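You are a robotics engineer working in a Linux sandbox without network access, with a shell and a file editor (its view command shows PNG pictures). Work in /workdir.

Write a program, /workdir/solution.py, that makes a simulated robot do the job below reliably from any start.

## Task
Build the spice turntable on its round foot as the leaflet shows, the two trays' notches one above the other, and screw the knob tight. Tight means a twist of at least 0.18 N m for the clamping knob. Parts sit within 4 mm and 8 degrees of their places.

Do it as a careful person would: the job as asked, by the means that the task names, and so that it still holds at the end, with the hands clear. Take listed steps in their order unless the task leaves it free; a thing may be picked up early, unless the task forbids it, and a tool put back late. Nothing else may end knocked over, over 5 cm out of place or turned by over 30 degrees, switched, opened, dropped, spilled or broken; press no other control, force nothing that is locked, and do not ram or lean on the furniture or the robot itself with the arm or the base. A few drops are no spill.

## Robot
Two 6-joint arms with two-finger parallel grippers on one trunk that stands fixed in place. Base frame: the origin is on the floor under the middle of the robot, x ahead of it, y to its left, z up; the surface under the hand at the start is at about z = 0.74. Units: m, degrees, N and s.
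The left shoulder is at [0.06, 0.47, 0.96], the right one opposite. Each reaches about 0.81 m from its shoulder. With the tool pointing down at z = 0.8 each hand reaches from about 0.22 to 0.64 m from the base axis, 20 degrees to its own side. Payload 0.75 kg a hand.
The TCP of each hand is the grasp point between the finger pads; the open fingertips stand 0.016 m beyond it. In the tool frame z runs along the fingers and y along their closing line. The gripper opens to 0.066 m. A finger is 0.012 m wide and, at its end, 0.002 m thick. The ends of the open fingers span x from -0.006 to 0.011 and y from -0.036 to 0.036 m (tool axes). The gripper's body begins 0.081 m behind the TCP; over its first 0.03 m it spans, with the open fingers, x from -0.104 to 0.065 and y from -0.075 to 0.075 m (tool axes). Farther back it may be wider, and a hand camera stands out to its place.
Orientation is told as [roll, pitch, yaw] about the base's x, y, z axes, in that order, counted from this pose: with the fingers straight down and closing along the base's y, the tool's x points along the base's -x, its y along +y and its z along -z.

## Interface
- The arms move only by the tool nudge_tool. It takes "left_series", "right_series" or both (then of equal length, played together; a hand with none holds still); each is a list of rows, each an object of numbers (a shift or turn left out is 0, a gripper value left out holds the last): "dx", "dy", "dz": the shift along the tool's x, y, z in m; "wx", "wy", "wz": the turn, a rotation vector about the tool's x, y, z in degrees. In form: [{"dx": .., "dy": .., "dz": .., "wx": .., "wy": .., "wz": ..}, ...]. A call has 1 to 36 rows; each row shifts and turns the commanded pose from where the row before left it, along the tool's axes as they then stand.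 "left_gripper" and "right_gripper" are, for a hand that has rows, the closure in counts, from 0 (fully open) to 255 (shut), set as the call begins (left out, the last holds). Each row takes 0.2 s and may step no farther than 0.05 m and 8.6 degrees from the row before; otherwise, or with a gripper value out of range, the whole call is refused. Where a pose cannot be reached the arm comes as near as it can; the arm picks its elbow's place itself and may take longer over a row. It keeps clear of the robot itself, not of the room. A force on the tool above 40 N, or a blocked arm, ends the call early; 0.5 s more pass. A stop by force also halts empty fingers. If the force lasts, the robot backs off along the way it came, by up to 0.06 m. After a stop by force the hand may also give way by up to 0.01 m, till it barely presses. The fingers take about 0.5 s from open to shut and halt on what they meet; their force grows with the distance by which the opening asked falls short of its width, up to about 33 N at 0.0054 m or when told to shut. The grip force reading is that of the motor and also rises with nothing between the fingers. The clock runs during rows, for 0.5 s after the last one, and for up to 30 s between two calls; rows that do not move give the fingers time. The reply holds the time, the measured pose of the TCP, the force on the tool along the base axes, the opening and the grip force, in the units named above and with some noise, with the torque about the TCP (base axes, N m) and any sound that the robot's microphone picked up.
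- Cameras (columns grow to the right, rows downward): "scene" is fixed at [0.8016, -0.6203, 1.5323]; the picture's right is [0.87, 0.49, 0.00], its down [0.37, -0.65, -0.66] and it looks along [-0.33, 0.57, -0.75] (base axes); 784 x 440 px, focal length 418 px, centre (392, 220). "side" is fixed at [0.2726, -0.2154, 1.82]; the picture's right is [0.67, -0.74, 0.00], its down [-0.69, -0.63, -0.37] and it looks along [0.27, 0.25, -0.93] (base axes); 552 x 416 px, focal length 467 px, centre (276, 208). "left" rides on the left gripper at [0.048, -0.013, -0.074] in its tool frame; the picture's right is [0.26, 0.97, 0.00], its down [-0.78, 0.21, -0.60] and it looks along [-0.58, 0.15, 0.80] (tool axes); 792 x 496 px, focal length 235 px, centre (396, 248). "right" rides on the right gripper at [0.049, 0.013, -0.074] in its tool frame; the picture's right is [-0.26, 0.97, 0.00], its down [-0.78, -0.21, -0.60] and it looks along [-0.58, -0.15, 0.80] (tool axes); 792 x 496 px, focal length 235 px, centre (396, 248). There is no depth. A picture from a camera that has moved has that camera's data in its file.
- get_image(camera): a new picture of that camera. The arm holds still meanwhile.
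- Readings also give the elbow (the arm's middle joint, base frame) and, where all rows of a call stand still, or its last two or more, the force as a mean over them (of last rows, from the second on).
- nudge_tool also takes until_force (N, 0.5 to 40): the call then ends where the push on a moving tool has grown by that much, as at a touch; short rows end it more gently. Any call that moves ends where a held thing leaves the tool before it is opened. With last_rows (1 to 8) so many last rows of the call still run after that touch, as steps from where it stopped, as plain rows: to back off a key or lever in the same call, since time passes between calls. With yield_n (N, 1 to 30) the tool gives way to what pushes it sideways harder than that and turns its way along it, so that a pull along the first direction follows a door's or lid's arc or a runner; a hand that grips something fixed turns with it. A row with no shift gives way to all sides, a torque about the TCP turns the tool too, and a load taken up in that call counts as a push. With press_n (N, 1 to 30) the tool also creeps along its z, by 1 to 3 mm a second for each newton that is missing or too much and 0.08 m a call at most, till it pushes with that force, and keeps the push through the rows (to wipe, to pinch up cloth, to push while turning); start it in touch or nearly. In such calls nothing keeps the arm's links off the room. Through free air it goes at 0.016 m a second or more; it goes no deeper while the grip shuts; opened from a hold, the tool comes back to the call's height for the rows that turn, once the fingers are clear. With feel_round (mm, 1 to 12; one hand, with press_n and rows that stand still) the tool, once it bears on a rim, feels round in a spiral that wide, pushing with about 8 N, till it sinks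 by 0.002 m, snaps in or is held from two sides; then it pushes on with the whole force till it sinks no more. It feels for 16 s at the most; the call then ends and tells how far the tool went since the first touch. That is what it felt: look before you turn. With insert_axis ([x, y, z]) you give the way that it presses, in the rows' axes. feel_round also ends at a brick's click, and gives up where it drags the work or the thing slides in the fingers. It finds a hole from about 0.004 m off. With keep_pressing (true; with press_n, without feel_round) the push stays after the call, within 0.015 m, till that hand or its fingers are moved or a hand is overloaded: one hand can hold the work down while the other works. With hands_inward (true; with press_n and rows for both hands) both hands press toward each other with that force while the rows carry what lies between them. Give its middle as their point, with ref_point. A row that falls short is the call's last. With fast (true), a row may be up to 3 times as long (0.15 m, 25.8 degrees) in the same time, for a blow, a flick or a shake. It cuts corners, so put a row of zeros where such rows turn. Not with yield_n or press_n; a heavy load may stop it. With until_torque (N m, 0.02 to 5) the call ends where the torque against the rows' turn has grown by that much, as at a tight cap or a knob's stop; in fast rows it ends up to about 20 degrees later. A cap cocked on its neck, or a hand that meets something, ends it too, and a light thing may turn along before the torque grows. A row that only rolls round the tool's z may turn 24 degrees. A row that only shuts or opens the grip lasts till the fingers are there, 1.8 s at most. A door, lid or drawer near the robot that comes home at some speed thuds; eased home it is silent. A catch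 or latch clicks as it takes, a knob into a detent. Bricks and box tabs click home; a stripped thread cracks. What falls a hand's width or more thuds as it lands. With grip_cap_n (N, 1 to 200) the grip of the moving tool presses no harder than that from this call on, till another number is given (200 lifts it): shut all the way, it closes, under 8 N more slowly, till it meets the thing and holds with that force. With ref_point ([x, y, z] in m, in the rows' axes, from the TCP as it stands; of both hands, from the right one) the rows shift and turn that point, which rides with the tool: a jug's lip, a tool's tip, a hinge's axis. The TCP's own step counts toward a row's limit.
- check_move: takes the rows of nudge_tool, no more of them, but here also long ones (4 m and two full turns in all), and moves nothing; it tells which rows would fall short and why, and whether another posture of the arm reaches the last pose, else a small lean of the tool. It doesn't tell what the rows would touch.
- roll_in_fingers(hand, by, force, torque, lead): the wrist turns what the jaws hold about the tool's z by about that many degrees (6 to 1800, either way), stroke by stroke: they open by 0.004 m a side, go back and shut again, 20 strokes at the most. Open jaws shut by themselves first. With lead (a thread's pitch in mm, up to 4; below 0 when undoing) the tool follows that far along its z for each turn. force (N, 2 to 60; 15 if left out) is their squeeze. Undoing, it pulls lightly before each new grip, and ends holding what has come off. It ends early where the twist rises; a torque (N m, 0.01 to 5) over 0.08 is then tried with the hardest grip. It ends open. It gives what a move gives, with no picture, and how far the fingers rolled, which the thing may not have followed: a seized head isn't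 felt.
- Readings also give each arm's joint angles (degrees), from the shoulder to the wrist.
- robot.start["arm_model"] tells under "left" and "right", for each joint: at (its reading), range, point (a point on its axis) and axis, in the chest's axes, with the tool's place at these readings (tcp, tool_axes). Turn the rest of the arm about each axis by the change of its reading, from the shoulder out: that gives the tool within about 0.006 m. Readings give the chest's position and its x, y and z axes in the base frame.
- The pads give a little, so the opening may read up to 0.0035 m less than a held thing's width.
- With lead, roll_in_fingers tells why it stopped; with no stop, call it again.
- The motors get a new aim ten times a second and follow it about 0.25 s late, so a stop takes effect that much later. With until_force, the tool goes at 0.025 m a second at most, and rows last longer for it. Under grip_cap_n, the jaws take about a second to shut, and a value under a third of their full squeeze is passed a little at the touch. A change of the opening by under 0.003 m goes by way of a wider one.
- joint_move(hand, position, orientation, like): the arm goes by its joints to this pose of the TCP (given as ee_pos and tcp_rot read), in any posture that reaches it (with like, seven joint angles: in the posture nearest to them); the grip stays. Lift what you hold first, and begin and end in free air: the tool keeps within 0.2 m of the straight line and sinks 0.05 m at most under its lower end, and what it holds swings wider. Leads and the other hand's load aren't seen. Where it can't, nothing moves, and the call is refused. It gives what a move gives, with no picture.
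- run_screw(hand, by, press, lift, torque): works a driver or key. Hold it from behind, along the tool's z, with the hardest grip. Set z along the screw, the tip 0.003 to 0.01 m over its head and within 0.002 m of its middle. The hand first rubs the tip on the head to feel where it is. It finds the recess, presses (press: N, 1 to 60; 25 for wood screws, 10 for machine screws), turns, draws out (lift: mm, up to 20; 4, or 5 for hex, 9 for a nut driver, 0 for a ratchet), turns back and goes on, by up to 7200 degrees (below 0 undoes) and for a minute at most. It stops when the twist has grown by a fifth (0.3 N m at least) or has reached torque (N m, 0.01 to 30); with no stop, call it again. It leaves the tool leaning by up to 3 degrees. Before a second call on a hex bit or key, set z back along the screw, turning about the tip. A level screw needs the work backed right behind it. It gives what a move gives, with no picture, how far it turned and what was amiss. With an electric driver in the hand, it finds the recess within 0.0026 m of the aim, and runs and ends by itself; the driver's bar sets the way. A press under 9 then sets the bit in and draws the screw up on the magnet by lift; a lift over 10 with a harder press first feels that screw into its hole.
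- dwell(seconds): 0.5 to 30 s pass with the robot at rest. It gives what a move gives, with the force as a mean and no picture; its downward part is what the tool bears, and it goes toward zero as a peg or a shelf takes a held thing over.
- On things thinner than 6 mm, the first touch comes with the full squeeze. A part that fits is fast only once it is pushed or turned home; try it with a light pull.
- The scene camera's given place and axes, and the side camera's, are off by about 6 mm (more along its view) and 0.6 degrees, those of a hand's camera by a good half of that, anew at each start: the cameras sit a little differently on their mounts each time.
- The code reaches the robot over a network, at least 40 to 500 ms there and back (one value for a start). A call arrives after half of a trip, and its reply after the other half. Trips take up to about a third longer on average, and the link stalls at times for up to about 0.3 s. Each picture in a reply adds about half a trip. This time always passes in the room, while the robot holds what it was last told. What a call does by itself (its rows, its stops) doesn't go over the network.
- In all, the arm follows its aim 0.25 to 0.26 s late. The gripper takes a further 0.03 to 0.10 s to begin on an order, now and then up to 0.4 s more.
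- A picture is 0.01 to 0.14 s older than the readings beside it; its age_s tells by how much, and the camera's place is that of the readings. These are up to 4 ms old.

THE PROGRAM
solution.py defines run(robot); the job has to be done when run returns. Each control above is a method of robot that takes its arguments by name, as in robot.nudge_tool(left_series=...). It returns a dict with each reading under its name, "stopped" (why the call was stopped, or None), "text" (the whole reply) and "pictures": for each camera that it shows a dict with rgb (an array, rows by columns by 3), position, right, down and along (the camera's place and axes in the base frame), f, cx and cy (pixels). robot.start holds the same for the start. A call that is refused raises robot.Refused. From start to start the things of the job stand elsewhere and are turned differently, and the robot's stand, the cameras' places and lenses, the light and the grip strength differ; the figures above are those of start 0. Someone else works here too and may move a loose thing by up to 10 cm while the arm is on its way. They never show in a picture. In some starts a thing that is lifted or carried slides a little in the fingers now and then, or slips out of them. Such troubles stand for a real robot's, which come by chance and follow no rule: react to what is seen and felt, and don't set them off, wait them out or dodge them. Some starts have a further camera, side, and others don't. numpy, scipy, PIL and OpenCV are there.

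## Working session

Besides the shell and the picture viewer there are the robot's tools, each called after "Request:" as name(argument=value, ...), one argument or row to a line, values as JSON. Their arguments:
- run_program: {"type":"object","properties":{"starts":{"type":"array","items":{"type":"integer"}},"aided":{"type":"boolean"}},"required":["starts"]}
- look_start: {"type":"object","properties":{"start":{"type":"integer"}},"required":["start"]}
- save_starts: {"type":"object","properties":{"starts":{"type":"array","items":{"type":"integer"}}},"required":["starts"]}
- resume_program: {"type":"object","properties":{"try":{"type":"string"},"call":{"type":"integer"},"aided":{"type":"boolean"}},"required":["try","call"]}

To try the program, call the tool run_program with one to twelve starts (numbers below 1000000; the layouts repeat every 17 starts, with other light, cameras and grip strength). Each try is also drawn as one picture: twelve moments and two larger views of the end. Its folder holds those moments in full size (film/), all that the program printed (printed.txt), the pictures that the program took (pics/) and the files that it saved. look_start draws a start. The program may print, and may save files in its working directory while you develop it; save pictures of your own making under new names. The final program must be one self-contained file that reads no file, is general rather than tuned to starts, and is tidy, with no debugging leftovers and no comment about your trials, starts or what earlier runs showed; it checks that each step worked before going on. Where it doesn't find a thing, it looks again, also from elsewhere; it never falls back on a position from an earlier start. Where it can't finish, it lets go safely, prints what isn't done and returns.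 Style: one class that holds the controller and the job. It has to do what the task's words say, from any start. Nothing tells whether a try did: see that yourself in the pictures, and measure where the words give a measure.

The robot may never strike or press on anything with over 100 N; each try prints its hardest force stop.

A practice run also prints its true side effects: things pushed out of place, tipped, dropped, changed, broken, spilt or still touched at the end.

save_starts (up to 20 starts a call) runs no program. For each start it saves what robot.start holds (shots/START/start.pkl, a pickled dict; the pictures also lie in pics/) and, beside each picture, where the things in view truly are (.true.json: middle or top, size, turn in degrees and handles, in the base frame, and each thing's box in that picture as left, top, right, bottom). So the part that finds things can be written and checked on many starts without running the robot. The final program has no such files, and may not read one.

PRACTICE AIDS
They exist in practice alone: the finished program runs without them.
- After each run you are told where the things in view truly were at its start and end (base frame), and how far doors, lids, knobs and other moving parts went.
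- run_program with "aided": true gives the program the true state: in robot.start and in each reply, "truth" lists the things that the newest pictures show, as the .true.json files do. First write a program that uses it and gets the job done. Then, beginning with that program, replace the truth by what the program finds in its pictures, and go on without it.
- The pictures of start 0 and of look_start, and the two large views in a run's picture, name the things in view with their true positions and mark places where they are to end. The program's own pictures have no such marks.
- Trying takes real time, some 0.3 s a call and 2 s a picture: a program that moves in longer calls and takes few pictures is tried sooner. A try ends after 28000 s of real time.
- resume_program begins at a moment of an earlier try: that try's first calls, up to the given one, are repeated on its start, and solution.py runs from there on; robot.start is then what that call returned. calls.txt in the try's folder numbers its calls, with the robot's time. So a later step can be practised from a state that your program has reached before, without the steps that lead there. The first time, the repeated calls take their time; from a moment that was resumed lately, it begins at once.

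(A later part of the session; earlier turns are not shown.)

```bash
cd /workdir && cat src/47_find.py src/50_motion.py
```

```text
    # ------------------------------------------------------------ finding

    def keep(self, view):
        """Gives a view a copy of its camera's node, so that it stays good when the arm moves on."""
        node = self.add_node(None, view.pose, np.zeros(6))
        copy = np.linalg.solve(self.motion(node)[:, self.span(node)], self.motion(view.camera))
        self.covariance[self.span(node)] = copy @ self.covariance
        self.covariance[:, self.span(node)] = self.covariance @ copy.T
        view.camera, view.live = node, False
        return view

    def mask(self, view):
        """Notes where a view is not covered by the arms or the leaflet, and where no known edge lies."""
        free = np.ones(view.image.shape[:2], np.float32)
        for pixel, depth, radius in zip(*project(view, view.balls[:, :3]), view.balls[:, 3]):
            if depth > 0.03:
                cv2.circle(free, pixel.astype(int).tolist(), int(radius * view.focal / depth), 0, -1)
        known = [(thing.shape, self.pose(thing)) for thing in self.things if thing.known]
        for shape, pose in view.fingers + [item for item in known if item[0] is shape_of("leaflet")]:
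            corners, depths = project(view, carry(pose, shape.faces))
            for face in np.rint(corners[depths.min(1) > 4 * MM]).astype(np.int32):
                cv2.fillConvexPoly(free, face, 0)
        view.uncovered = cv2.erode(free, np.ones((7, 7)), borderValue=0)
        view.tints = tints(view)
        for shape, pose in known:
            pixels = project(view, carry(pose, outline(view, shape, pose, known, 2500).local))[0]
            free[tuple(np.rint(pixels).astype(int).T[::-1])] = 0
            if len(pixels) and shape.breadth < 0.045:
                cv2.fillConvexPoly(free, cv2.convexHull(np.int32(pixels)), 0)
        view.unexplained = view.uncovered * cv2.erode(free, np.ones((5, 5)))

    def ground_heights(self, kind, shelf):
        """For each cell of the ground, the height of the table, of a broader thing on it, or of a tray in the stack."""
        heights = np.full(GROUND.shape[:2], TABLE)
        for thing in self.things:
            floor = {"left board": 0.012, "right board": 0.012, "tray": 0.004, "foot": 0.0125}.get(thing.kind)
            broader = thing.shape.breadth > 1.55 * shape_of(kind).breadth
            if thing.known and floor and broader and (thing is shelf or not thing.parent):
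                pose = self.pose(thing)
                level = np.dstack([GROUND, np.full(heights.shape, pose[2, 3] + floor / 2)]).reshape(-1, 3)
                inside = distance(thing.shape, carry(inverse(upright(pose)), level)).reshape(heights.shape) < 0
                heights[inside] = np.maximum(heights[inside], pose[2, 3] + floor)
        return heights

    def candidates(self, kind, views, heights, chances, fallen):
        """The likeliest poses of a shape: many are drawn by chance, and the best ones bred on."""
        shape, random = shape_of(kind), self.random
        table = table_top(views) if kind in SMALL else np.ones_like(chances)
        chances = cv2.GaussianBlur(chances * table, (0, 0), shape.breadth / 3 / CELL).ravel() ** 4 + 1e-12
        count = 15000 if fallen else 8000
        places = GROUND.reshape(-1, 2)[random.choice(len(chances), count, p=chances / chances.sum())]
        tilts = random.choice([0, 15, 30, 45, 60, 75, 90, 90, 90, 120, 180] if shape.height < 0.1 else [87, 90], count) * fallen
        poses = (shift(np.c_[places, np.zeros(count)]) @ turn(Z, random.uniform(0, 7, count))
                 @ turn(X, tilts * DEG) @ shift(-shape.middle))
        blurs = np.geomspace(max(shape.breadth / 8, 3 * MM), 1.2 * MM, 6 + 2 * fallen)

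        def rated(poses, blur):
            poses = at_rest(shape, poses, heights)
            return poses, likeness(views, kind, poses, blur)[0] * value_at(table, carry(poses, shape.middle))

        poses, scores = rated(poses, blurs[0])
        for stage, blur in enumerate(blurs):
            best = poses[leaders(shape, poses, scores, blur * (stage + 1) / 2, max(40 >> stage, 6))]
            twists = random.normal(size=(len(best), 1200 // len(best), 6))
            twists *= doubt(blur / MM, 0, 1.5 * fallen * blur / shape.radius / DEG, blur / shape.breadth / DEG)
            twists[:, ::4] *= (0.2, 0.2, 0, 0.2, 0.2, 0)
            twists[:, ::4, 5] = random.integers(0, 24, twists[:, ::4].shape[:2]) * 15 * DEG
            twists[:, 0] = 0
            brood = shift(twists[..., :3]) @ best[:, None] @ shift(shape.middle) @ turn(twists[..., 3:]) @ shift(-shape.middle)
            poses, scores = rated(brood.reshape(-1, 4, 4), blur)
            winners = scores.reshape(len(best), -1).argmax(1) + np.arange(len(best)) * twists.shape[1]
            poses, scores = poses[winners], scores[winners]
        return poses[leaders(shape, poses, scores, 0.02, len(self.missing(kind)) + 1)]

    def try_out(self, thing, pose, deviations, views, need):
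        """Fits a missing thing near a pose in the views that show it best, and returns the match."""
        self.assume(thing, None, pose, deviations)
        traces = sorted(self.trace([thing], views), key=lambda trace: -len(trace.local) * trace.gap)
        quality = self.fit([thing], [trace.view for trace in traces[:4]], need, 1 + 8 * thing.shape.breadth)
        self.loosen(thing, np.minimum(deviations / 3, doubt(1, 1, 2, 0.05 / thing.shape.breadth)))
        thing.known = quality >= need
        return quality

    def overlaps(self, shape, pose):
        points = carry(pose, shape.middle + 0.8 * (shape.points - shape.middle))
        return any(np.mean(distance(thing.shape, carry(inverse(self.pose(thing)), points)) < -MM) > 0.15
                   or norm(carry(self.pose(thing), thing.shape.middle) - carry(pose, shape.middle)) < 0.008
                   for thing in self.things if thing.known)

    def missing(self, *kinds):
        return [thing for thing in self.things if not thing.known and thing.kind in (kinds or INVENTORY)]

    def find(self, kinds, views, fallen=False, shelf=None):
        """Finds what is missing of some kinds, the best matches first. Returns spots worth a closer look."""
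        kinds, offers = [kind for kind in kinds if self.missing(kind)], []
        self.aim_views(views)
        for view in views if kinds else ():
            self.mask(view)
        for kind in kinds:
            heights = self.ground_heights(kind, shelf)
            if "board" in kind:
                chances = over_ground(wood, views, heights) * ((GROUND[..., 1] > 0) == ("left" in kind))
            else:
                chances = over_ground(lambda view: clutter(view, kind), views, heights)
            if shelf:
                chances *= heights > self.pose(shelf)[2, 3]
            poses = np.array([*self.candidates(kind, views, heights, chances, fallen), *self.last_poses(kind) * (not fallen)])
            for pose, colour in zip(poses, likeness(views, kind, poses, MM)[1]):
                steady = not fallen and (kind in FURNITURE or pose[2, 3] < value_at(heights, pose[:3, 3]) + MM)
                deviations = doubt(40, 12, 2, 10) if kind == "tray" else doubt(40, 0.5, 0.2, 10) if steady else doubt(40, 40, 8, 10)
                worth = self.try_out(self.missing(kind)[0], pose, deviations, views, np.inf)
                worth -= max(0.45 - colour, 0) * (kind in TINTS)
                offers.append(Record(kind=kind, pose=pose, deviations=deviations, worth=worth, spot=carry(pose, shape_of(kind).middle)))
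        offers.sort(key=lambda offer: -offer.worth)
        self.note_offers(offers, fallen)
        for offer in offers:
            sure = not fallen or min(norm(offer.spot - view.pose[:3, 3]) for view in views) < 0.2 + 2 * shape_of(offer.kind).radius
            if sure and offer.worth >= 0.53 and self.missing(offer.kind) and not self.overlaps(shape_of(offer.kind), offer.pose):
                self.try_out(self.missing(offer.kind)[0], offer.pose, offer.deviations, views, FAIR_MATCH)
        return list({offer.kind: offer.spot for offer in offers[::-1] if self.missing(offer.kind)}.values())

    def note_offers(self, offers, fallen):
        pass

    def find_in_racks(self, views):
        for board, x in product(self.all_of("left board", "right board"), (0.06, 0.115)):
            rack = self.pose(board) @ shift((-x if "left" in board.kind else x, -0.115, 0.012)) @ turn(Z, np.pi / 2)
            if self.missing("divider") and board.known and not self.overlaps(shape_of("divider"), rack):
                self.try_out(self.missing("divider")[0], rack, doubt(8, 0.5, 1.5, 1), views, FAIR_MATCH)

    def all_of(self, *kinds):
        return [thing for thing in self.things if thing.kind in kinds]

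    def last_poses(self, *kinds):
        """Where missing things were last seen, if they ever were."""
        return [self.pose(thing) for thing in self.missing(*kinds) if self.pose(thing)[2, 3] > 0]

    def register(self, view):
        """Corrects a view's pose by the large things in it, and tells whether that worked."""
        things = [thing for thing in self.all_of(*FURNITURE, *LARGE) if thing.known and thing.parent is None]
        return any(self.fit(things, [view], GOOD_MATCH) >= GOOD_MATCH for _ in range(4))

    def study(self, wanted, views):
        """Finds wanted things in views, the large ones first. Returns spots worth a closer look."""
        for kinds in (LARGE, FURNITURE, LARGE):
            for view in views:
                view.good = view.good or self.register(view)
            for thing in wanted:
                thing.known &= thing.kind not in kinds
            good = [view for view in views if view.good]
            spots = self.find(kinds, good)
        if all(self.cameras[view.name].arm is None for view in good):
            return spots
        self.find_in_racks(good)
        spots += self.find(SMALL, good) + self.find(SMALL + ["tray"], good, fallen=True)
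        return spots + [spot for tray in self.built("tray") for spot in self.find(SMALL, good, fallen=True, shelf=tray)]

    def lookouts(self, spots):
        """Arms and postures for a close look at each of the spots, high enough for what is missing."""
        floor = TABLE + 0.06 + max(thing.shape.height for thing in self.missing(*PARTS) or self.all_of("tube"))
        for spot, arm in product(spots, self.arms):
            ahead = spot - arm.shoulder[:3, 3]
            away, lean, aside = np.array(list(product((0.11, 0.16, 0.22, 0.3), (10, -10, 30, 50), (-30, 0, 30)))).T
            tools = (shift(spot) @ turn(Z, np.arctan2(ahead[1], ahead[0]) + aside * DEG) @ turn(Y, -lean * DEG)
                     @ POINTING_DOWN @ shift(np.outer(away, (0.2, 0, -1))))
            postures = self.solve(arm, tools)
            costs = strain(postures) + away / 0.05 + np.abs(lean) / 40
            costs[(self.clearance(arm, postures) < 0.025) | (tools[:, 2, 3] < floor)] = np.inf
            for side in (-30, 30) if spot[1] * arm.side >= 0 else ():
                if np.isfinite(costs.min()):
                    yield arm, postures[np.argmin(costs + np.abs(aside - side) / 20)]

    def tour(self):
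        """Arms and postures for looking over the whole table from above."""
        for arm, (x, y, lean) in product(self.arms, ((0.48, 0.12, 20), (0.31, 0.12, 0), (0.55, 0.37, 15), (0.34, 0.4, 0))):
            yield arm, self.overhead(arm, x, y, lean)

    def overhead(self, arm, x=0.34, y=0.4, lean=0):
        heading = turn(Z, (y - 0.47) * arm.side)
        return self.solve(arm, shift((x, y * arm.side, 1.045)) @ heading @ turn(Y, -lean * DEG) @ POINTING_DOWN)

    def gather(self, lookouts):
        """New views from those of the lookouts that have a clear way, and from the fixed cameras."""
        views = []
        for arm, posture in lookouts:
            if self.clearance(arm, posture[None])[0] > 0.02 and self.route(arm, posture) is not None:
                self.travel(arm, posture)
                views.append(self.keep(self.take_view(arm.name)))
        return views + [self.keep(self.take_view(name)) for name, camera in self.cameras.items() if not camera.arm]

    def search(self):
        """Looks for all that is missing: where it was last, over the whole table, and closely at likely spots."""
        wanted, views, count = self.missing(), [], len(self.nodes)
        spots = [np.r_[pose[:2, 3], TABLE] for pose in self.last_poses(*PARTS)]
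        for thing in wanted:
            thing.misses = 0
        try:
            for attempt in range(7):
                if self.missing(*PARTS):
                    views += self.gather(self.tour() if attempt in (1, 4) else self.lookouts(spots[:4]))
                    spots = self.study(wanted, views)
        finally:
            self.drop_nodes(count)
    # ------------------------------------------------------------ reaching and keeping clear

    def links_at(self, arm, joints):
        """The true poses of the arm's links at joint readings, with the tool's as the last."""
        links = self.pose(arm.base) @ chain(joint_steps(joints) @ self.errors[[link.slot for link in arm.links]])
        links[..., 5, :, :] = links[..., 5, :, :] @ FLANGE @ self.errors[arm.hand.slot]
        return links

    def tool_at(self, arm, joints):
        return self.links_at(arm, joints)[..., 5, :, :]

    def solve(self, arm, poses):
        """The joint readings at which the tool is truly at the poses."""
        back = inverse(arm.shoulder)
        joints = wanted = joints_for(back @ poses)
        for _ in range(3):
            joints = joints + wrap(wanted - joints_for(back @ self.tool_at(arm, joints)))
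        return joints

    def arm_balls(self, arm, postures, opening, load=None):
        """For each posture, balls that cover the arm and the points of its load."""
        links = self.links_at(arm, postures)
        own = hand_balls(arm.side, round(opening / MM))
        if load is not None:
            own = np.r_[own, np.c_[load, np.zeros(len(load))]]
        centres = np.concatenate([carry(links[:, 5], own[:, :3]),
                                  carry(links[:, 2], np.linspace(0, FOREARM, 9)[:, None] * X)], 1)
        radii = np.broadcast_to(np.r_[own[:, 3], [0.04] * 9], centres.shape[:2])
        return np.dstack([centres, radii])

    def gaps(self, balls, ignore=(), most=0.03):
        """How far each ball is from the wall, the table and the things on it, counted up to a limit."""
        x, y, z, radii = np.ascontiguousarray(balls.reshape(-1, 4).T)
        result = np.minimum(np.minimum(z - TABLE, WALL - y) - radii, most)
        for thing in self.things:
            if thing.known and thing not in ignore:
                pose = self.pose(thing)
                corners, reach = carry(pose, thing.shape.points), radii + most + 5 * MM
                low, high = corners.min(0), corners.max(0)
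                near = np.flatnonzero((z - reach < max(high[2], pose[2, 3] + thing.shape.height)) & (x + reach > low[0])
                                      & (x - reach < high[0]) & (y + reach > low[1]) & (y - reach < high[1]))
                if len(near):
                    points = carry(inverse(pose), np.c_[x[near], y[near], z[near]])
                    result[near] = np.minimum(result[near], distance(thing.shape, points) - radii[near])
        return result.reshape(balls.shape[:-1])

    def other(self, arm):
        return self.arms[arm is self.arms[0]]

    def in_hand(self, arm):
        return inverse(self.pose(arm.hand)) @ self.pose(arm.held)

    def clearance(self, arm, postures):
        """For each posture, how near the arm and its load come to anything else."""
        load = carry(self.in_hand(arm), arm.held.shape.points) if arm.held else None
        balls, other = self.arm_balls(arm, postures, arm.width, load), self.other(arm)
        result = self.gaps(balls, [arm.held]).min(1)
        theirs = self.arm_balls(other, other.joints[None], other.width)[0]
        fingers = np.c_[carry(self.pose(other.hand), np.outer([0, -0.045], Z)), other.width / 2 + np.array([0.015, 0.035])]
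        for ball in np.r_[theirs[theirs[:, 3] > 0], fingers]:
            result = np.minimum(result, (norm(balls[..., :3] - ball[:3], axis=2) - balls[..., 3] - ball[3]).min(1))
        return result

    def route(self, arm, goal, margin=0.025):
        """A way through postures to the goal that keeps a margin, except next to its two ends."""
        ends = np.array([arm.joints, goal])
        tools, rooms = self.tool_at(arm, ends), self.clearance(arm, ends)
        stations = [self.tool_at(arm, ends.mean(0)), *tools]
        vias = [shift(up * Z + back * unit((arm.shoulder - tool)[:3, 3] * (1, 1, 0))) @ tool @ shift(-out * Z)
                for tool, up, (back, out) in product(stations, (0, 0.04, 0.09, 0.15, 0.22, 0.3),
                                                     ((0, 0), (0.07, 0), (0.16, 0), (0.28, 0), (0, 0.06)))]
        vias = self.solve(arm, np.array(vias))
        vias = np.concatenate([vias] + [vias[::5] + np.eye(6)[0] * waist * DEG for waist in (-15, 15)])
        postures = np.r_[ends, vias[np.isfinite(strain(vias))]]
        lengths = norm((postures[:, None] - postures) * (0.5, 0.5, 0.35, 0.15, 0.2, 0.08), axis=2) + 0.03
        checked = set()
        while True:
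            _, previous = dijkstra(lengths, indices=1, return_predecessors=True)
            if previous[0] < 0:
                return None
            way = [0]
            while way[-1] != 1:
                way.append(previous[way[-1]])
            for leg in set(zip(way, way[1:])) - checked:
                path = np.linspace(*postures[list(leg)], int(lengths[leg] / 0.015))
                away = norm(self.tool_at(arm, path)[:, None, :3, 3] - tools[:, :3, 3], axis=2)
                tight = self.clearance(arm, path) < np.minimum((rooms - 3 * MM + 0.2 * away).min(1), margin)
                checked.add(leg)
                if tight.any():
                    lengths[leg] = lengths[leg[::-1]] = np.inf
                    for end in (0, -1):
                        if tight[end]:
                            lengths[leg[end]] = lengths[:, leg[end]] = np.inf
                    break
            else:
                return postures[way]

    # ------------------------------------------------------------ moving

    def call(self, control, **arguments):
        reply = getattr(self.robot, control)(**arguments)
        for arm in self.arms:
            self.read_arm(arm, reply)
        return reply

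    def play(self, arm, rows, command):
        """Sends the rows that lead to a commanded pose."""
        for first in range(0, len(rows), 36):
            reply = self.call("nudge_tool", **{arm.name + "_series": rows[first:first + 36]})
            if reply["stopped"] or "out of reach" in reply["text"]:
                arm.drag, arm.command = np.zeros(6), tool_pose(arm.joints)
                raise RuntimeError(f"the {arm.name} arm was stopped: {reply['stopped'] or 'out of reach'}")
        arm.command = command
        if arm.held and arm.width < arm.least_width:
            raise RuntimeError(f"the {arm.held.kind} has slipped out")

    def drive(self, arm, path, free=True):
        """Runs through postures, a row each, with the command leading by the joints' friction and sag.

        In free air, what is left of the error teaches the bias.
        """
        commands, arm.push = [], np.zeros(3)
        for last, joints in zip([arm.joints, *path], path):
            arm.drag = np.clip(arm.drag + (joints - last) / (0.06 * DEG), -1, 1)
            commands.append(joints + JOINT_FRICTION * arm.drag)
        poses = np.r_[[arm.command], self.command_for(arm, np.array(commands))]
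        cuts = (effort_of(poses) / 1.3).astype(int)
        poses = np.concatenate([poses[:1]] + [between(a, b, n + 2)[1:] for a, b, n in zip(poses, poses[1:], cuts)])
        twists = to_twist(inverse(poses[:-1]) @ poses[1:]) / (1, 1, 1, DEG, DEG, DEG)
        self.play(arm, [dict(zip(("dx", "dy", "dz", "wx", "wy", "wz"), twist.tolist())) for twist in twists], poses[-1])
        if free:
            wanted, reached = tool_pose(np.array([path[-1], arm.joints]))
            error = np.r_[(wanted - reached)[:3, 3], to_twist(wanted @ inverse(reached))[3:]]
            most, scatter = doubt(15, 15, 2, 2), doubt(1, 1, 0.3, 0.3)
            arm.bias = arm.bias + 0.8 * np.clip(error, -most, most) - 0.4 * np.clip(error, -scatter, scatter)

    @staticmethod
    def command_for(arm, joints):
        pose = tool_pose(joints - sag(joints))
        pose[..., :3, :3] = turn(arm.bias[3:])[:3, :3] @ pose[..., :3, :3]
        return shift(arm.bias[:3]) @ pose

    def relax(self, arm):
        """Takes all lead out of the command, so that the arm neither pushes nor creeps."""
        arm.drag = np.zeros(6)
        self.drive(arm, [arm.joints], free=False)

    def roll(self, arm, angle):
        count = int(abs(angle) / (22 * DEG)) + 1
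        self.play(arm, [{"wz": angle / count / DEG}] * count, arm.command @ turn(Z, angle))

    @staticmethod
    def check_reach(arm, postures):
        if np.any((postures < JOINT_LOW - 5 * DEG) | (postures > JOINT_HIGH + 5 * DEG)):
            raise RuntimeError(f"the {arm.name} arm does not reach")

    def travel(self, arm, goal):
        """Goes to a posture by a clear way, easing in and out."""
        self.check_reach(arm, goal)
        way = self.route(arm, goal)
        way = self.route(arm, goal, 0.012) if way is None else way
        if way is None:
            raise RuntimeError(f"the {arm.name} arm has no clear way")
        path = np.concatenate([np.linspace(a, b, 30) for a, b in zip(way, way[1:])])
        effort = np.r_[0, np.cumsum(effort_of(tool_pose(path)))]
        count = int(effort[-1]) + 4
        pace = np.minimum(np.minimum(np.arange(count) + 0.7, count - 0.5 - np.arange(count)), 3)
        marks = np.cumsum(pace) / pace.sum() * effort[-1]
        self.drive(arm, np.stack([np.interp(marks, effort, joint) for joint in path.T], 1))

    def glide(self, arm, pose, step=0.012, free=True):
        """Goes straight to a pose, by about so long a step a row."""
        twist = to_twist(inverse(self.pose(arm.hand)) @ pose)
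        count = int(max(norm(twist[:3]) / step, norm(twist[3:]) / (4 * DEG))) + 2
        path = self.solve(arm, between(self.pose(arm.hand), pose, count))
        path = path[1:] + arm.joints - path[0]
        self.check_reach(arm, path)
        self.drive(arm, path, free)

    def settle(self, arm, pose, point=np.zeros(3), within=0.7 * MM, tries=6):
        """Corrects the tool till a point that rides on it is where the pose puts it."""
        bias, misses = arm.bias, []
        while True:
            misses.append((carry(self.pose(arm.hand), point) - carry(pose, point)) * (1, 1, 0.5))
            if norm(misses[-1]) < within and norm(to_twist(inverse(pose) @ self.pose(arm.hand))[3:]) < 1.2 * DEG:
                return True
            if len(misses) > 2 and norm(misses[-1]) > max(2.5 * MM, 3 * norm(misses[-1] - misses[-2])):
                arm.bias = bias
                raise RuntimeError(f"the {arm.name} hand has met something")
            if len(misses) > tries:
                return False
            self.glide(arm, pose)

    def grip(self, arm, opening):
        counts = int(np.clip(round(255 * (1 - opening / OPEN)), 0, 255))
        self.call("nudge_tool", **{arm.name + "_series": [{}], arm.name + "_gripper": counts})
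```

```bash
cd /workdir && cat src/60_handling.py src/80_job.py
```

```text
    # ------------------------------------------------------------ planning a transfer

    def room(self, arm, poses, opening, thing):
        """How near the empty hand, at each of the poses, comes to anything but the thing."""
        postures = self.solve(arm, poses.reshape(-1, 4, 4))
        return self.gaps(self.arm_balls(arm, postures, opening), [thing], 0.015).min(1).reshape(poses.shape[:-2])

    def ways_to_take(self, arm, thing, opening, most_lean=np.pi, spare=False):
        """The grasps by which an arm can take a thing, as grasps_of gives them, or the one it has."""
        if arm.held is thing:
            return inverse(self.in_hand(arm))[None], inverse(self.in_hand(arm))[None], np.zeros(1)
        grasps, holds, costs = grasps_of(thing.kind, arm.side, spare)
        approach = self.pose(thing) @ grasps @ shift(np.outer([0, -0.015, -0.04], Z))[:, None]
        costs = costs + strain(self.solve(arm, approach)).mean(0)
        usable = np.isfinite(costs) & (np.abs(grasps[:, 2, 2]) > np.cos(most_lean))
        if arm.held or self.other(arm).held is thing or not usable.any():
            return None
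        costs[usable] += self.crowding(self.room(arm, approach[:, usable], opening, thing).min(0))
        usable &= np.isfinite(costs)
        return (grasps[usable], holds[usable], costs[usable]) if usable.any() else None

    def plan_transfer(self, thing, goals, goal_costs=0.0, entry=0.0, drop=0.0, limit=np.inf, arms=None):
        """The easiest arm, grasp and goal for setting a thing down from an entry height, or None.

        The thing may be let go above its goal by up to the drop, where it slides the rest of the way.
        """
        best, opening = None, min(PARTS[thing.kind].width * MM + 0.009, OPEN)
        heights = np.unique(np.r_[np.arange(0, drop + MM, 0.01), np.linspace(drop, entry + 0.015, 3)])
        letting_go = heights <= drop + MM
        for arm in sorted(arms or self.arms, key=lambda arm: -arm.side * self.pose(thing)[1, 3]):
            ways = self.ways_to_take(arm, thing, opening)
            if ways is None:
                continue
            grasps, holds, costs = ways
            totals, tools = costs[:, None] + goal_costs + np.zeros(len(goals)), goals @ holds[:, None]
            ends = inverse(arm.shoulder) @ shift(np.outer(heights[[0, -1]], Z))[:, None, None] @ tools
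            hopes = totals + strain(joints_for(ends)).mean(0)
            order = np.argsort(hopes, axis=None)[:1600]
            for first in range(0, len(order), 40):
                grasp, goal = np.unravel_index(order[first:first + 40], totals.shape)
                if hopes[grasp[0], goal[0]] + 0.3 >= limit:
                    break
                way = shift(np.outer(heights, Z))[:, None] @ tools[grasp, goal]
                rooms = np.minimum.accumulate(self.room(arm, way, opening, thing)[::-1])[::-1]
                leaving = way[letting_go] @ shift(np.outer([-0.015, -0.035], Z))[:, None, None]
                rooms = np.minimum(rooms[letting_go], self.room(arm, leaving, opening, thing).min(0))
                cost = (totals[grasp, goal] + strain(self.solve(arm, way)).max(0)
                        + self.crowding(rooms) + heights[letting_go, None] / 0.025)
                level, k = np.unravel_index(cost.argmin(), cost.shape)
                if cost[level, k] < limit:
                    limit = cost[level, k]
                    best = Record(cost=limit, arm=arm, thing=thing, grasp=grasps[grasp[k]],
                                  hold=holds[grasp[k]], goal=goals[goal[k]], drop=heights[level])
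        return best

    @staticmethod
    def crowding(rooms):
        return np.where(rooms > 1.2 * MM, 1.5 * np.exp(-np.abs(rooms) / (4 * MM)), np.inf)

    # ------------------------------------------------------------ taking up and setting down

    def best_opening(self, arm, tool, width):
        """The opening that leaves the fingers most room round a thing of some width."""
        openings = np.minimum(width + np.array([0.022, 0.016, 0.012, 0.009, 0.006]), OPEN)
        postures = self.solve(arm, tool @ shift(np.outer([0, -0.015], Z)))
        rooms = [self.gaps(self.arm_balls(arm, postures, opening)).min() for opening in openings]
        return openings[np.argmax(np.minimum(rooms, 6 * MM) + 0.03 * openings)]

    def close_on(self, plan, spare=False):
        """Goes to a thing by sight and shuts the fingers on it."""
        arm, thing = plan.arm, plan.thing
        width = (SPARE_GRIPS if spare else PARTS)[thing.kind].width * MM
        opening = self.best_opening(arm, self.pose(thing) @ plan.grasp, width)
        if self.other(arm).held is not thing:
            self.make_way(self.other(arm), self.pose(thing)[:3, 3])
        self.grip(arm, max(opening, 0.045))
        self.travel(arm, self.posture_near(arm, self.pose(thing) @ plan.grasp @ shift(-0.04 * Z)))
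        for back in (0.03, 0):
            if not self.sees(arm, thing):
                thing.misses += 3
                raise RuntimeError(f"the {thing.kind} is not where it was")
            if not back and opening < 0.045:
                self.grip(arm, opening)
            self.settle(arm, self.pose(thing) @ plan.grasp @ shift(-0.03 * Z), PINCH, 1.5 * MM, 3)
        self.settle(arm, self.pose(thing) @ plan.grasp, PINCH, 0.9 * MM, 4)
        if spare:
            self.glide(arm, shift(-3 * MM * Z) @ self.pose(thing) @ plan.grasp, free=False)
        self.grip(arm, 0)
        if abs(arm.width - width + 1.2 * MM) > 2.8 * MM:
            self.grip(arm, opening)
            raise RuntimeError(f"the fingers missed the {thing.kind}")

    def take_hold(self, plan, spare=False):
        arm, thing = plan.arm, plan.thing
        self.close_on(plan, spare)
        arm.held, arm.least_width = thing, 0.7 * arm.width - 0.6 * MM
        self.fade(arm.pinch, 0, GRIP_PLAY)
        self.assume(thing, arm.pinch, self.pose(thing) @ plan.grasp @ inverse(plan.hold), doubt(0.3, 0.1, 0.1, 0.1))

    def pick(self, plan, spare=False):
        if plan.arm.held is not plan.thing:
            self.take_hold(plan, spare)
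            if not self.lift(plan.arm):
                raise RuntimeError(f"the {plan.thing.kind} is not seen in the hand")

    def lift(self, arm):
        """Raises the load clear of what it stands on or is threaded on. Tells whether it then shows in the hand."""
        bottom, height = carry(self.pose(arm.hand), self.lowest_point(arm)), 0.03
        for thing in self.built("foot", "bearing", "pole"):
            top = carry(self.pose(thing), thing.shape.height * Z)
            if norm((top - bottom)[:2]) < 0.025:
                height = max(height, top[2] + 0.012 - bottom[2])
        inward = unit((arm.shoulder - self.pose(arm.hand))[:3, 3] * (1, 1, 0))
        tools = shift(height * Z + np.outer([0, 0.008, 0.02], inward)) @ self.pose(arm.hand)
        self.glide(arm, tools[np.argmin(np.minimum(strain(self.solve(arm, tools)), 9) + [0, 0.4, 0.8])], 0.008)
        return self.sees(arm, arm.held)

    def make_way(self, arm, spot):
        """Takes an idle hand to where it watches the stack, or farther off if the work is at a spot near there."""
        postures = [self.overhead(arm)]
        for foot, (x, y, z) in product(self.built("foot"), ((0.08, 0.24, 0.31), (0, 0.23, 0.29), (0.09, 0.21, 0.22), (0, 0.23, 0.22))):
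            place = self.pose(foot)[:3, 3] + (x, y * arm.side, z)
            if (place - spot)[1] * arm.side > 0.19:
                heading = turn(Z, np.arctan2(-y * arm.side, -x))
                postures.append(self.solve(arm, shift(place) @ heading @ turn(Y, -30 * DEG) @ POINTING_DOWN))
        postures = np.array(postures[::-1])
        usable = np.isfinite(strain(postures)) & (self.clearance(arm, postures) > 0.027)
        posture = postures[usable.argmax() if usable.any() else -1]
        if np.abs(posture - arm.joints).max() > 4 * DEG:
            self.travel(arm, posture)
        if not arm.held and arm.width < 0.06:
            self.grip(arm, OPEN)

    def posture_near(self, arm, tool):
        """A posture a little above and behind a pose, as far off as the arm reaches well."""
        inward = unit((arm.shoulder - tool)[:3, 3] * (1, 1, 0))
        poses = np.array([shift(up * Z + back * inward) @ tool for up, back in ((0.03, 0.01), (0.02, 0.025), (0.01, 0.01), (0, 0))])
        postures = self.solve(arm, poses)
        return postures[np.argmin(strain(postures) + 0.5 * np.arange(4) + 4 * self.crowding(self.clearance(arm, postures) / 2))]

    def tool_for(self, arm, pose):
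        """Where the tool has to be for its load to be at a pose."""
        return pose @ inverse(self.in_hand(arm))

    def line_up(self, arm, anchor, place, within):
        """Brings the load to a place given in the anchor's axes, by sight."""
        for attempt in range(4):
            # Without a tray, little shows how the stack is turned.
            views = self.watch(afresh=attempt == 0 and not self.built("tray"))
            if not self.shows([arm.held], views) or not self.shows(self.built(*PARTS), views):
                raise RuntimeError(f"the {arm.held.kind} is not seen over the stack")
            tool, point = self.tool_for(arm, self.pose(anchor) @ place), self.lowest_point(arm)
            near = norm(carry(tool - self.pose(arm.hand), point)) < 6 * MM
            if self.settle(arm, tool, point, within if near else 2 * within) and near:
                return

    def let_go(self, arm, anchor, pose, deviations):
        self.assume(arm.held, anchor, pose, deviations)
        arm.held = None
        self.back_off(arm)

    def back_off(self, arm):
        self.grip(arm, self.best_opening(arm, self.pose(arm.hand), arm.width + MM))
        way = self.pose(arm.hand) @ shift(np.outer([-0.035, -0.027, -0.02, -0.012, 0], Z))
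        self.glide(arm, way[np.isfinite(strain(self.solve(arm, way))).argmax()])

    def put_aside(self, thing):
        """Stands a part upright on a bare spot of the table within easy reach. Tells whether there was a way."""
        spots = np.array(list(product((0.28, 0.31, 0.34), np.outer((-1, 1), np.arange(0.23, 0.5, 0.03)).flat, [TABLE])))
        rooms = np.min([distance(other.shape, carry(inverse(self.pose(other)), spots + 0.01 * Z))
                        for other in self.things if other.known and other is not thing], 0) - thing.shape.breadth
        costs = 3 * self.crowding(rooms / 6) + np.abs(np.abs(spots[:, 1]) - 0.25 - thing.shape.height) * 3
        best = np.concatenate([np.argsort(costs + 99 * (spots[:, 1] * side < 0))[:3] for side in (1, -1)])
        goals = np.concatenate(shift(spots[best])[:, None] @ turn(Z, np.arange(12) * 30 * DEG))
        if PARTS[thing.kind].flips:
            goals = np.r_[goals, goals @ alike(thing.kind)[-1]]
        plan = self.plan_transfer(thing, goals, np.resize(np.repeat(costs[best], 12), len(goals)))
        if plan is None:
            return False
        arm = plan.arm
        self.pick(plan)
        self.travel(arm, self.posture_near(arm, self.tool_for(arm, shift(0.015 * Z) @ plan.goal)))
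        self.sees(arm, thing)
        self.settle(arm, self.tool_for(arm, shift(0.008 * Z) @ plan.goal), self.lowest_point(arm), 2 * MM, 3)
        self.guide(arm, (plan.goal, -3 * Z, 5))
        self.relax(arm)
        pose = shift((self.pose(thing) - plan.goal)[:3, 3] * (1, 1, 0)) @ plan.goal
        self.let_go(arm, None, pose, TABLE_PLAY)
        thing.misses += 3 * (not self.sees(arm, thing))
        return True

    def plan_hand_over(self, giver, thing):
        """The easiest two grasps and meeting place for passing a fallen part to the other hand, or None."""
        taker, widths = self.other(giver), [grips[thing.kind].width for grips in (SPARE_GRIPS, PARTS)]
        ways = [self.ways_to_take(giver, thing, (widths[0] + 9) * MM, spare=True), grasps_of(thing.kind, taker.side, False)]
        if ways[0] is None:
            return None
        places = shift(self.random.uniform((0.35, -0.12, 0.88), (0.55, 0.12, 1.1), (2500, 3)))
        places = places @ turn(Rotation.random(len(places), self.random).as_rotvec())
        sides = []
        for arm, width, (grasps, _, costs), count in zip((giver, taker), widths, ways, (16, 48)):
            best = np.argsort(costs + self.random.uniform(0, 0.7, len(costs)))[:count]
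            strains = strain(joints_for(inverse(arm.shoulder) @ places @ grasps[best, None]))
            balls = hand_balls(arm.side, width + 16)
            sides.append(Record(arm=arm, opening=(width + 16) * MM, grasps=grasps[best], costs=costs[best, None] + 2 * strains,
                                centres=carry(grasps[best], balls[:, :3]), radii=balls[:, 3] * 1.5))
        give, take = sides
        apart = [[np.min(norm(mine[:, None] - theirs, axis=2) - give.radii[:, None] - take.radii)
                  for theirs in take.centres] for mine in give.centres]
        costs = give.costs[:, None] + take.costs + self.crowding(np.array(apart) - 7 * MM)[..., None] + 3 * places[:, 2, 3]
        for *grasps, place in zip(*np.unravel_index(np.argsort(costs, axis=None)[:3000:5], costs.shape)):
            give.grasp, take.grasp = give.grasps[grasps[0]], take.grasps[grasps[1]]
            tools = [places[place] @ side.grasp @ shift(np.outer([0, -0.05], Z)) for side in sides]
            if all(self.room(side.arm, tool, side.opening, thing).min() > 0.014
                   and strain(self.solve(side.arm, tool)).max() < 1.2 for side, tool in zip(sides, tools)):
                give.thing, give.hold, take.thing, take.hold = thing, give.grasp, thing, take.grasp
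                return Record(cost=costs[(*grasps, place)], give=give, take=take, place=places[place])
        return None

    def hand_over(self, thing):
        """Takes up a fallen part and passes it to the other hand the right way up. Tells whether there was a way."""
        plan = cheapest(self.plan_hand_over(arm, thing) for arm in self.arms if thing.kind in SPARE_GRIPS)
        if plan is None:
            return False
        giver = plan.give.arm
        self.pick(plan.give, spare=True)
        self.travel(plan.take.arm, self.overhead(plan.take.arm))
        self.travel(giver, self.solve(giver, self.tool_for(giver, plan.place)))
        self.relax(giver)
        self.take_hold(plan.take)
        giver.held = None
        self.back_off(giver)
        self.make_way(giver, plan.place[:3, 3])
        self.sees(plan.take.arm, thing)
        return True

    def drag(self, arm, goal):
        """Slides the load over the table, the command leading by as much as it takes to move it."""
        bias, start = arm.bias, self.pose(arm.held)
        arm.bias = bias + np.r_[0.02 * Z, 0, 0, 0]
        for pose in [*between(start, goal, int(norm((goal - start)[:3, 3]) / 0.015) + 2)[1:], goal]:
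            tool = self.tool_for(arm, pose)
            self.glide(arm, tool, 5 * MM, free=False)
            arm.bias[:2] += 0.4 * np.clip((tool - self.pose(arm.hand))[:2, 3], -0.02, 0.02)
        arm.bias = bias
        self.relax(arm)

    def lowest_point(self, arm):
        """The middle of the load's lower end, in the tool's axes."""
        return carry(self.in_hand(arm), arm.held.shape.height * Z * (tilt_of(self.pose(arm.held)) > np.pi / 2))

    def guide(self, arm, *stages):
        """Leads the load through stages in touch with the work. Each is a pose, a push and a number of rows."""
        tools, pushes = [self.pose(arm.hand)], [arm.push]
        for pose, push, rows in stages:
            tools.extend(between(tools[-1], self.tool_for(arm, pose), rows + 1)[1:])
            pushes.extend(np.linspace(pushes[-1], push, rows + 1)[1:])
        path = self.solve(arm, np.array(tools))
        path += arm.joints - path[0]
        self.drive(arm, (path + give(path, self.lowest_point(arm), np.array(pushes)))[1:], free=False)
        arm.push = pushes[-1]

    # ------------------------------------------------------------ the job

    def loose(self, kind):
        """The parts of a kind that are still to be built in. What has gone from its place is first found again."""
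        gone = [thing for thing in self.all_of(*PARTS)
                if thing.misses >= 3 and thing not in self.stack() + [arm.held for arm in self.arms]]
        for thing in gone:
            self.forget(thing)
        if gone or self.missing(kind, "foot"):
            self.search()
        things = [thing for thing in self.all_of(kind) if thing.known and not thing.built]
        if not things:
            raise RuntimeError(f"no {kind} is found")
        return things

    def calibrate(self):
        """Raises the hands over everything on the table, and finds how their cameras sit."""
        for arm in self.arms:
            self.glide(arm, shift(max(1.05 - self.pose(arm.hand)[2, 3], 0) * Z) @ self.pose(arm.hand))
        for arm in self.arms:
            for x, y in ((0.34, 0.4), (0.3, 0.3), (0.45, 0.35), (0.28, 0.45)):
                self.travel(arm, self.overhead(arm, x, y))
                if self.find_mount(arm, self.take_view(arm.name)):
                    break
            else:
                raise RuntimeError(f"the {arm.name} camera does not show its fingers")

    def recover(self):
        """Gets both hands free of the work after a trouble, keeping what they still hold."""
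        for arm in sorted(self.arms, key=lambda arm: bool(arm.held)):
            if arm.held and arm.width < arm.least_width:
                self.forget(arm.held)
                arm.held = None
            self.relax(arm)
            if not arm.held:
                if self.clearance(arm, arm.joints[None])[0] < 0.02:
                    self.back_off(arm)
            elif arm.held.kind == "foot":
                self.release_foot(arm)
            elif not self.lift(arm):
                self.empty(arm)

    def empty(self, arm):
        """Sets the load down, or lets it go low over the table where it cannot be stood up."""
        if not self.put_aside(arm.held):
            thing = arm.held
            postures = self.solve(arm, np.array([self.over(arm, (x, y * arm.side, TABLE + z)) for z, x, y
                                                 in product(np.arange(0.03, 0.3, 0.015), (0.3, 0.36), np.arange(0.2, 0.5, 0.05))]))
            self.travel(arm, postures[np.argmax(np.isfinite(strain(postures)) & (self.clearance(arm, postures) > 0.008))])
            self.let_go(arm, None, self.pose(thing), GRIP_PLAY)
            self.forget(thing)

    def persist(self, action):
        """Does an action, and again after a trouble. Tells whether it worked."""
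        for attempt in range(7):
            try:
                if attempt:
                    self.recover()
                action()
                return True
            except (RuntimeError, self.robot.Refused) as trouble:
                self.note_trouble(trouble)
        return False

    def note_trouble(self, trouble):
        print("Trouble:", trouble)

    def withdraw(self):
        """Sets down what is still held, and takes both hands away."""
        for arm in self.arms:
            if arm.held:
                self.empty(arm)
        for arm in self.arms:
            self.travel(arm, self.overhead(arm))

    def run(self):
        work = [("calibration", self.calibrate), ("foot", self.bring_foot)]
        work += [(step.name, partial(self.install, step)) for step in STEPS]
        work.insert(-1, ("turning the notch to a hand", partial(self.turn_to_suit, self.plan_brace, 2)))
        work += [("tightening the knob", self.tighten), ("straightening the pole", self.straighten)]
        while work and self.persist(work[0][1]):
            self.note_done(work.pop(0)[0])
        if work:
            print("Not done:", ", ".join(name for name, _ in work))
            self.persist(self.recover)
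        if not self.persist(self.withdraw):
            print("Not done: taking the hands away")

    def note_done(self, name):
        pass


def run(robot):
    TurntableBuilder(robot).run()
```

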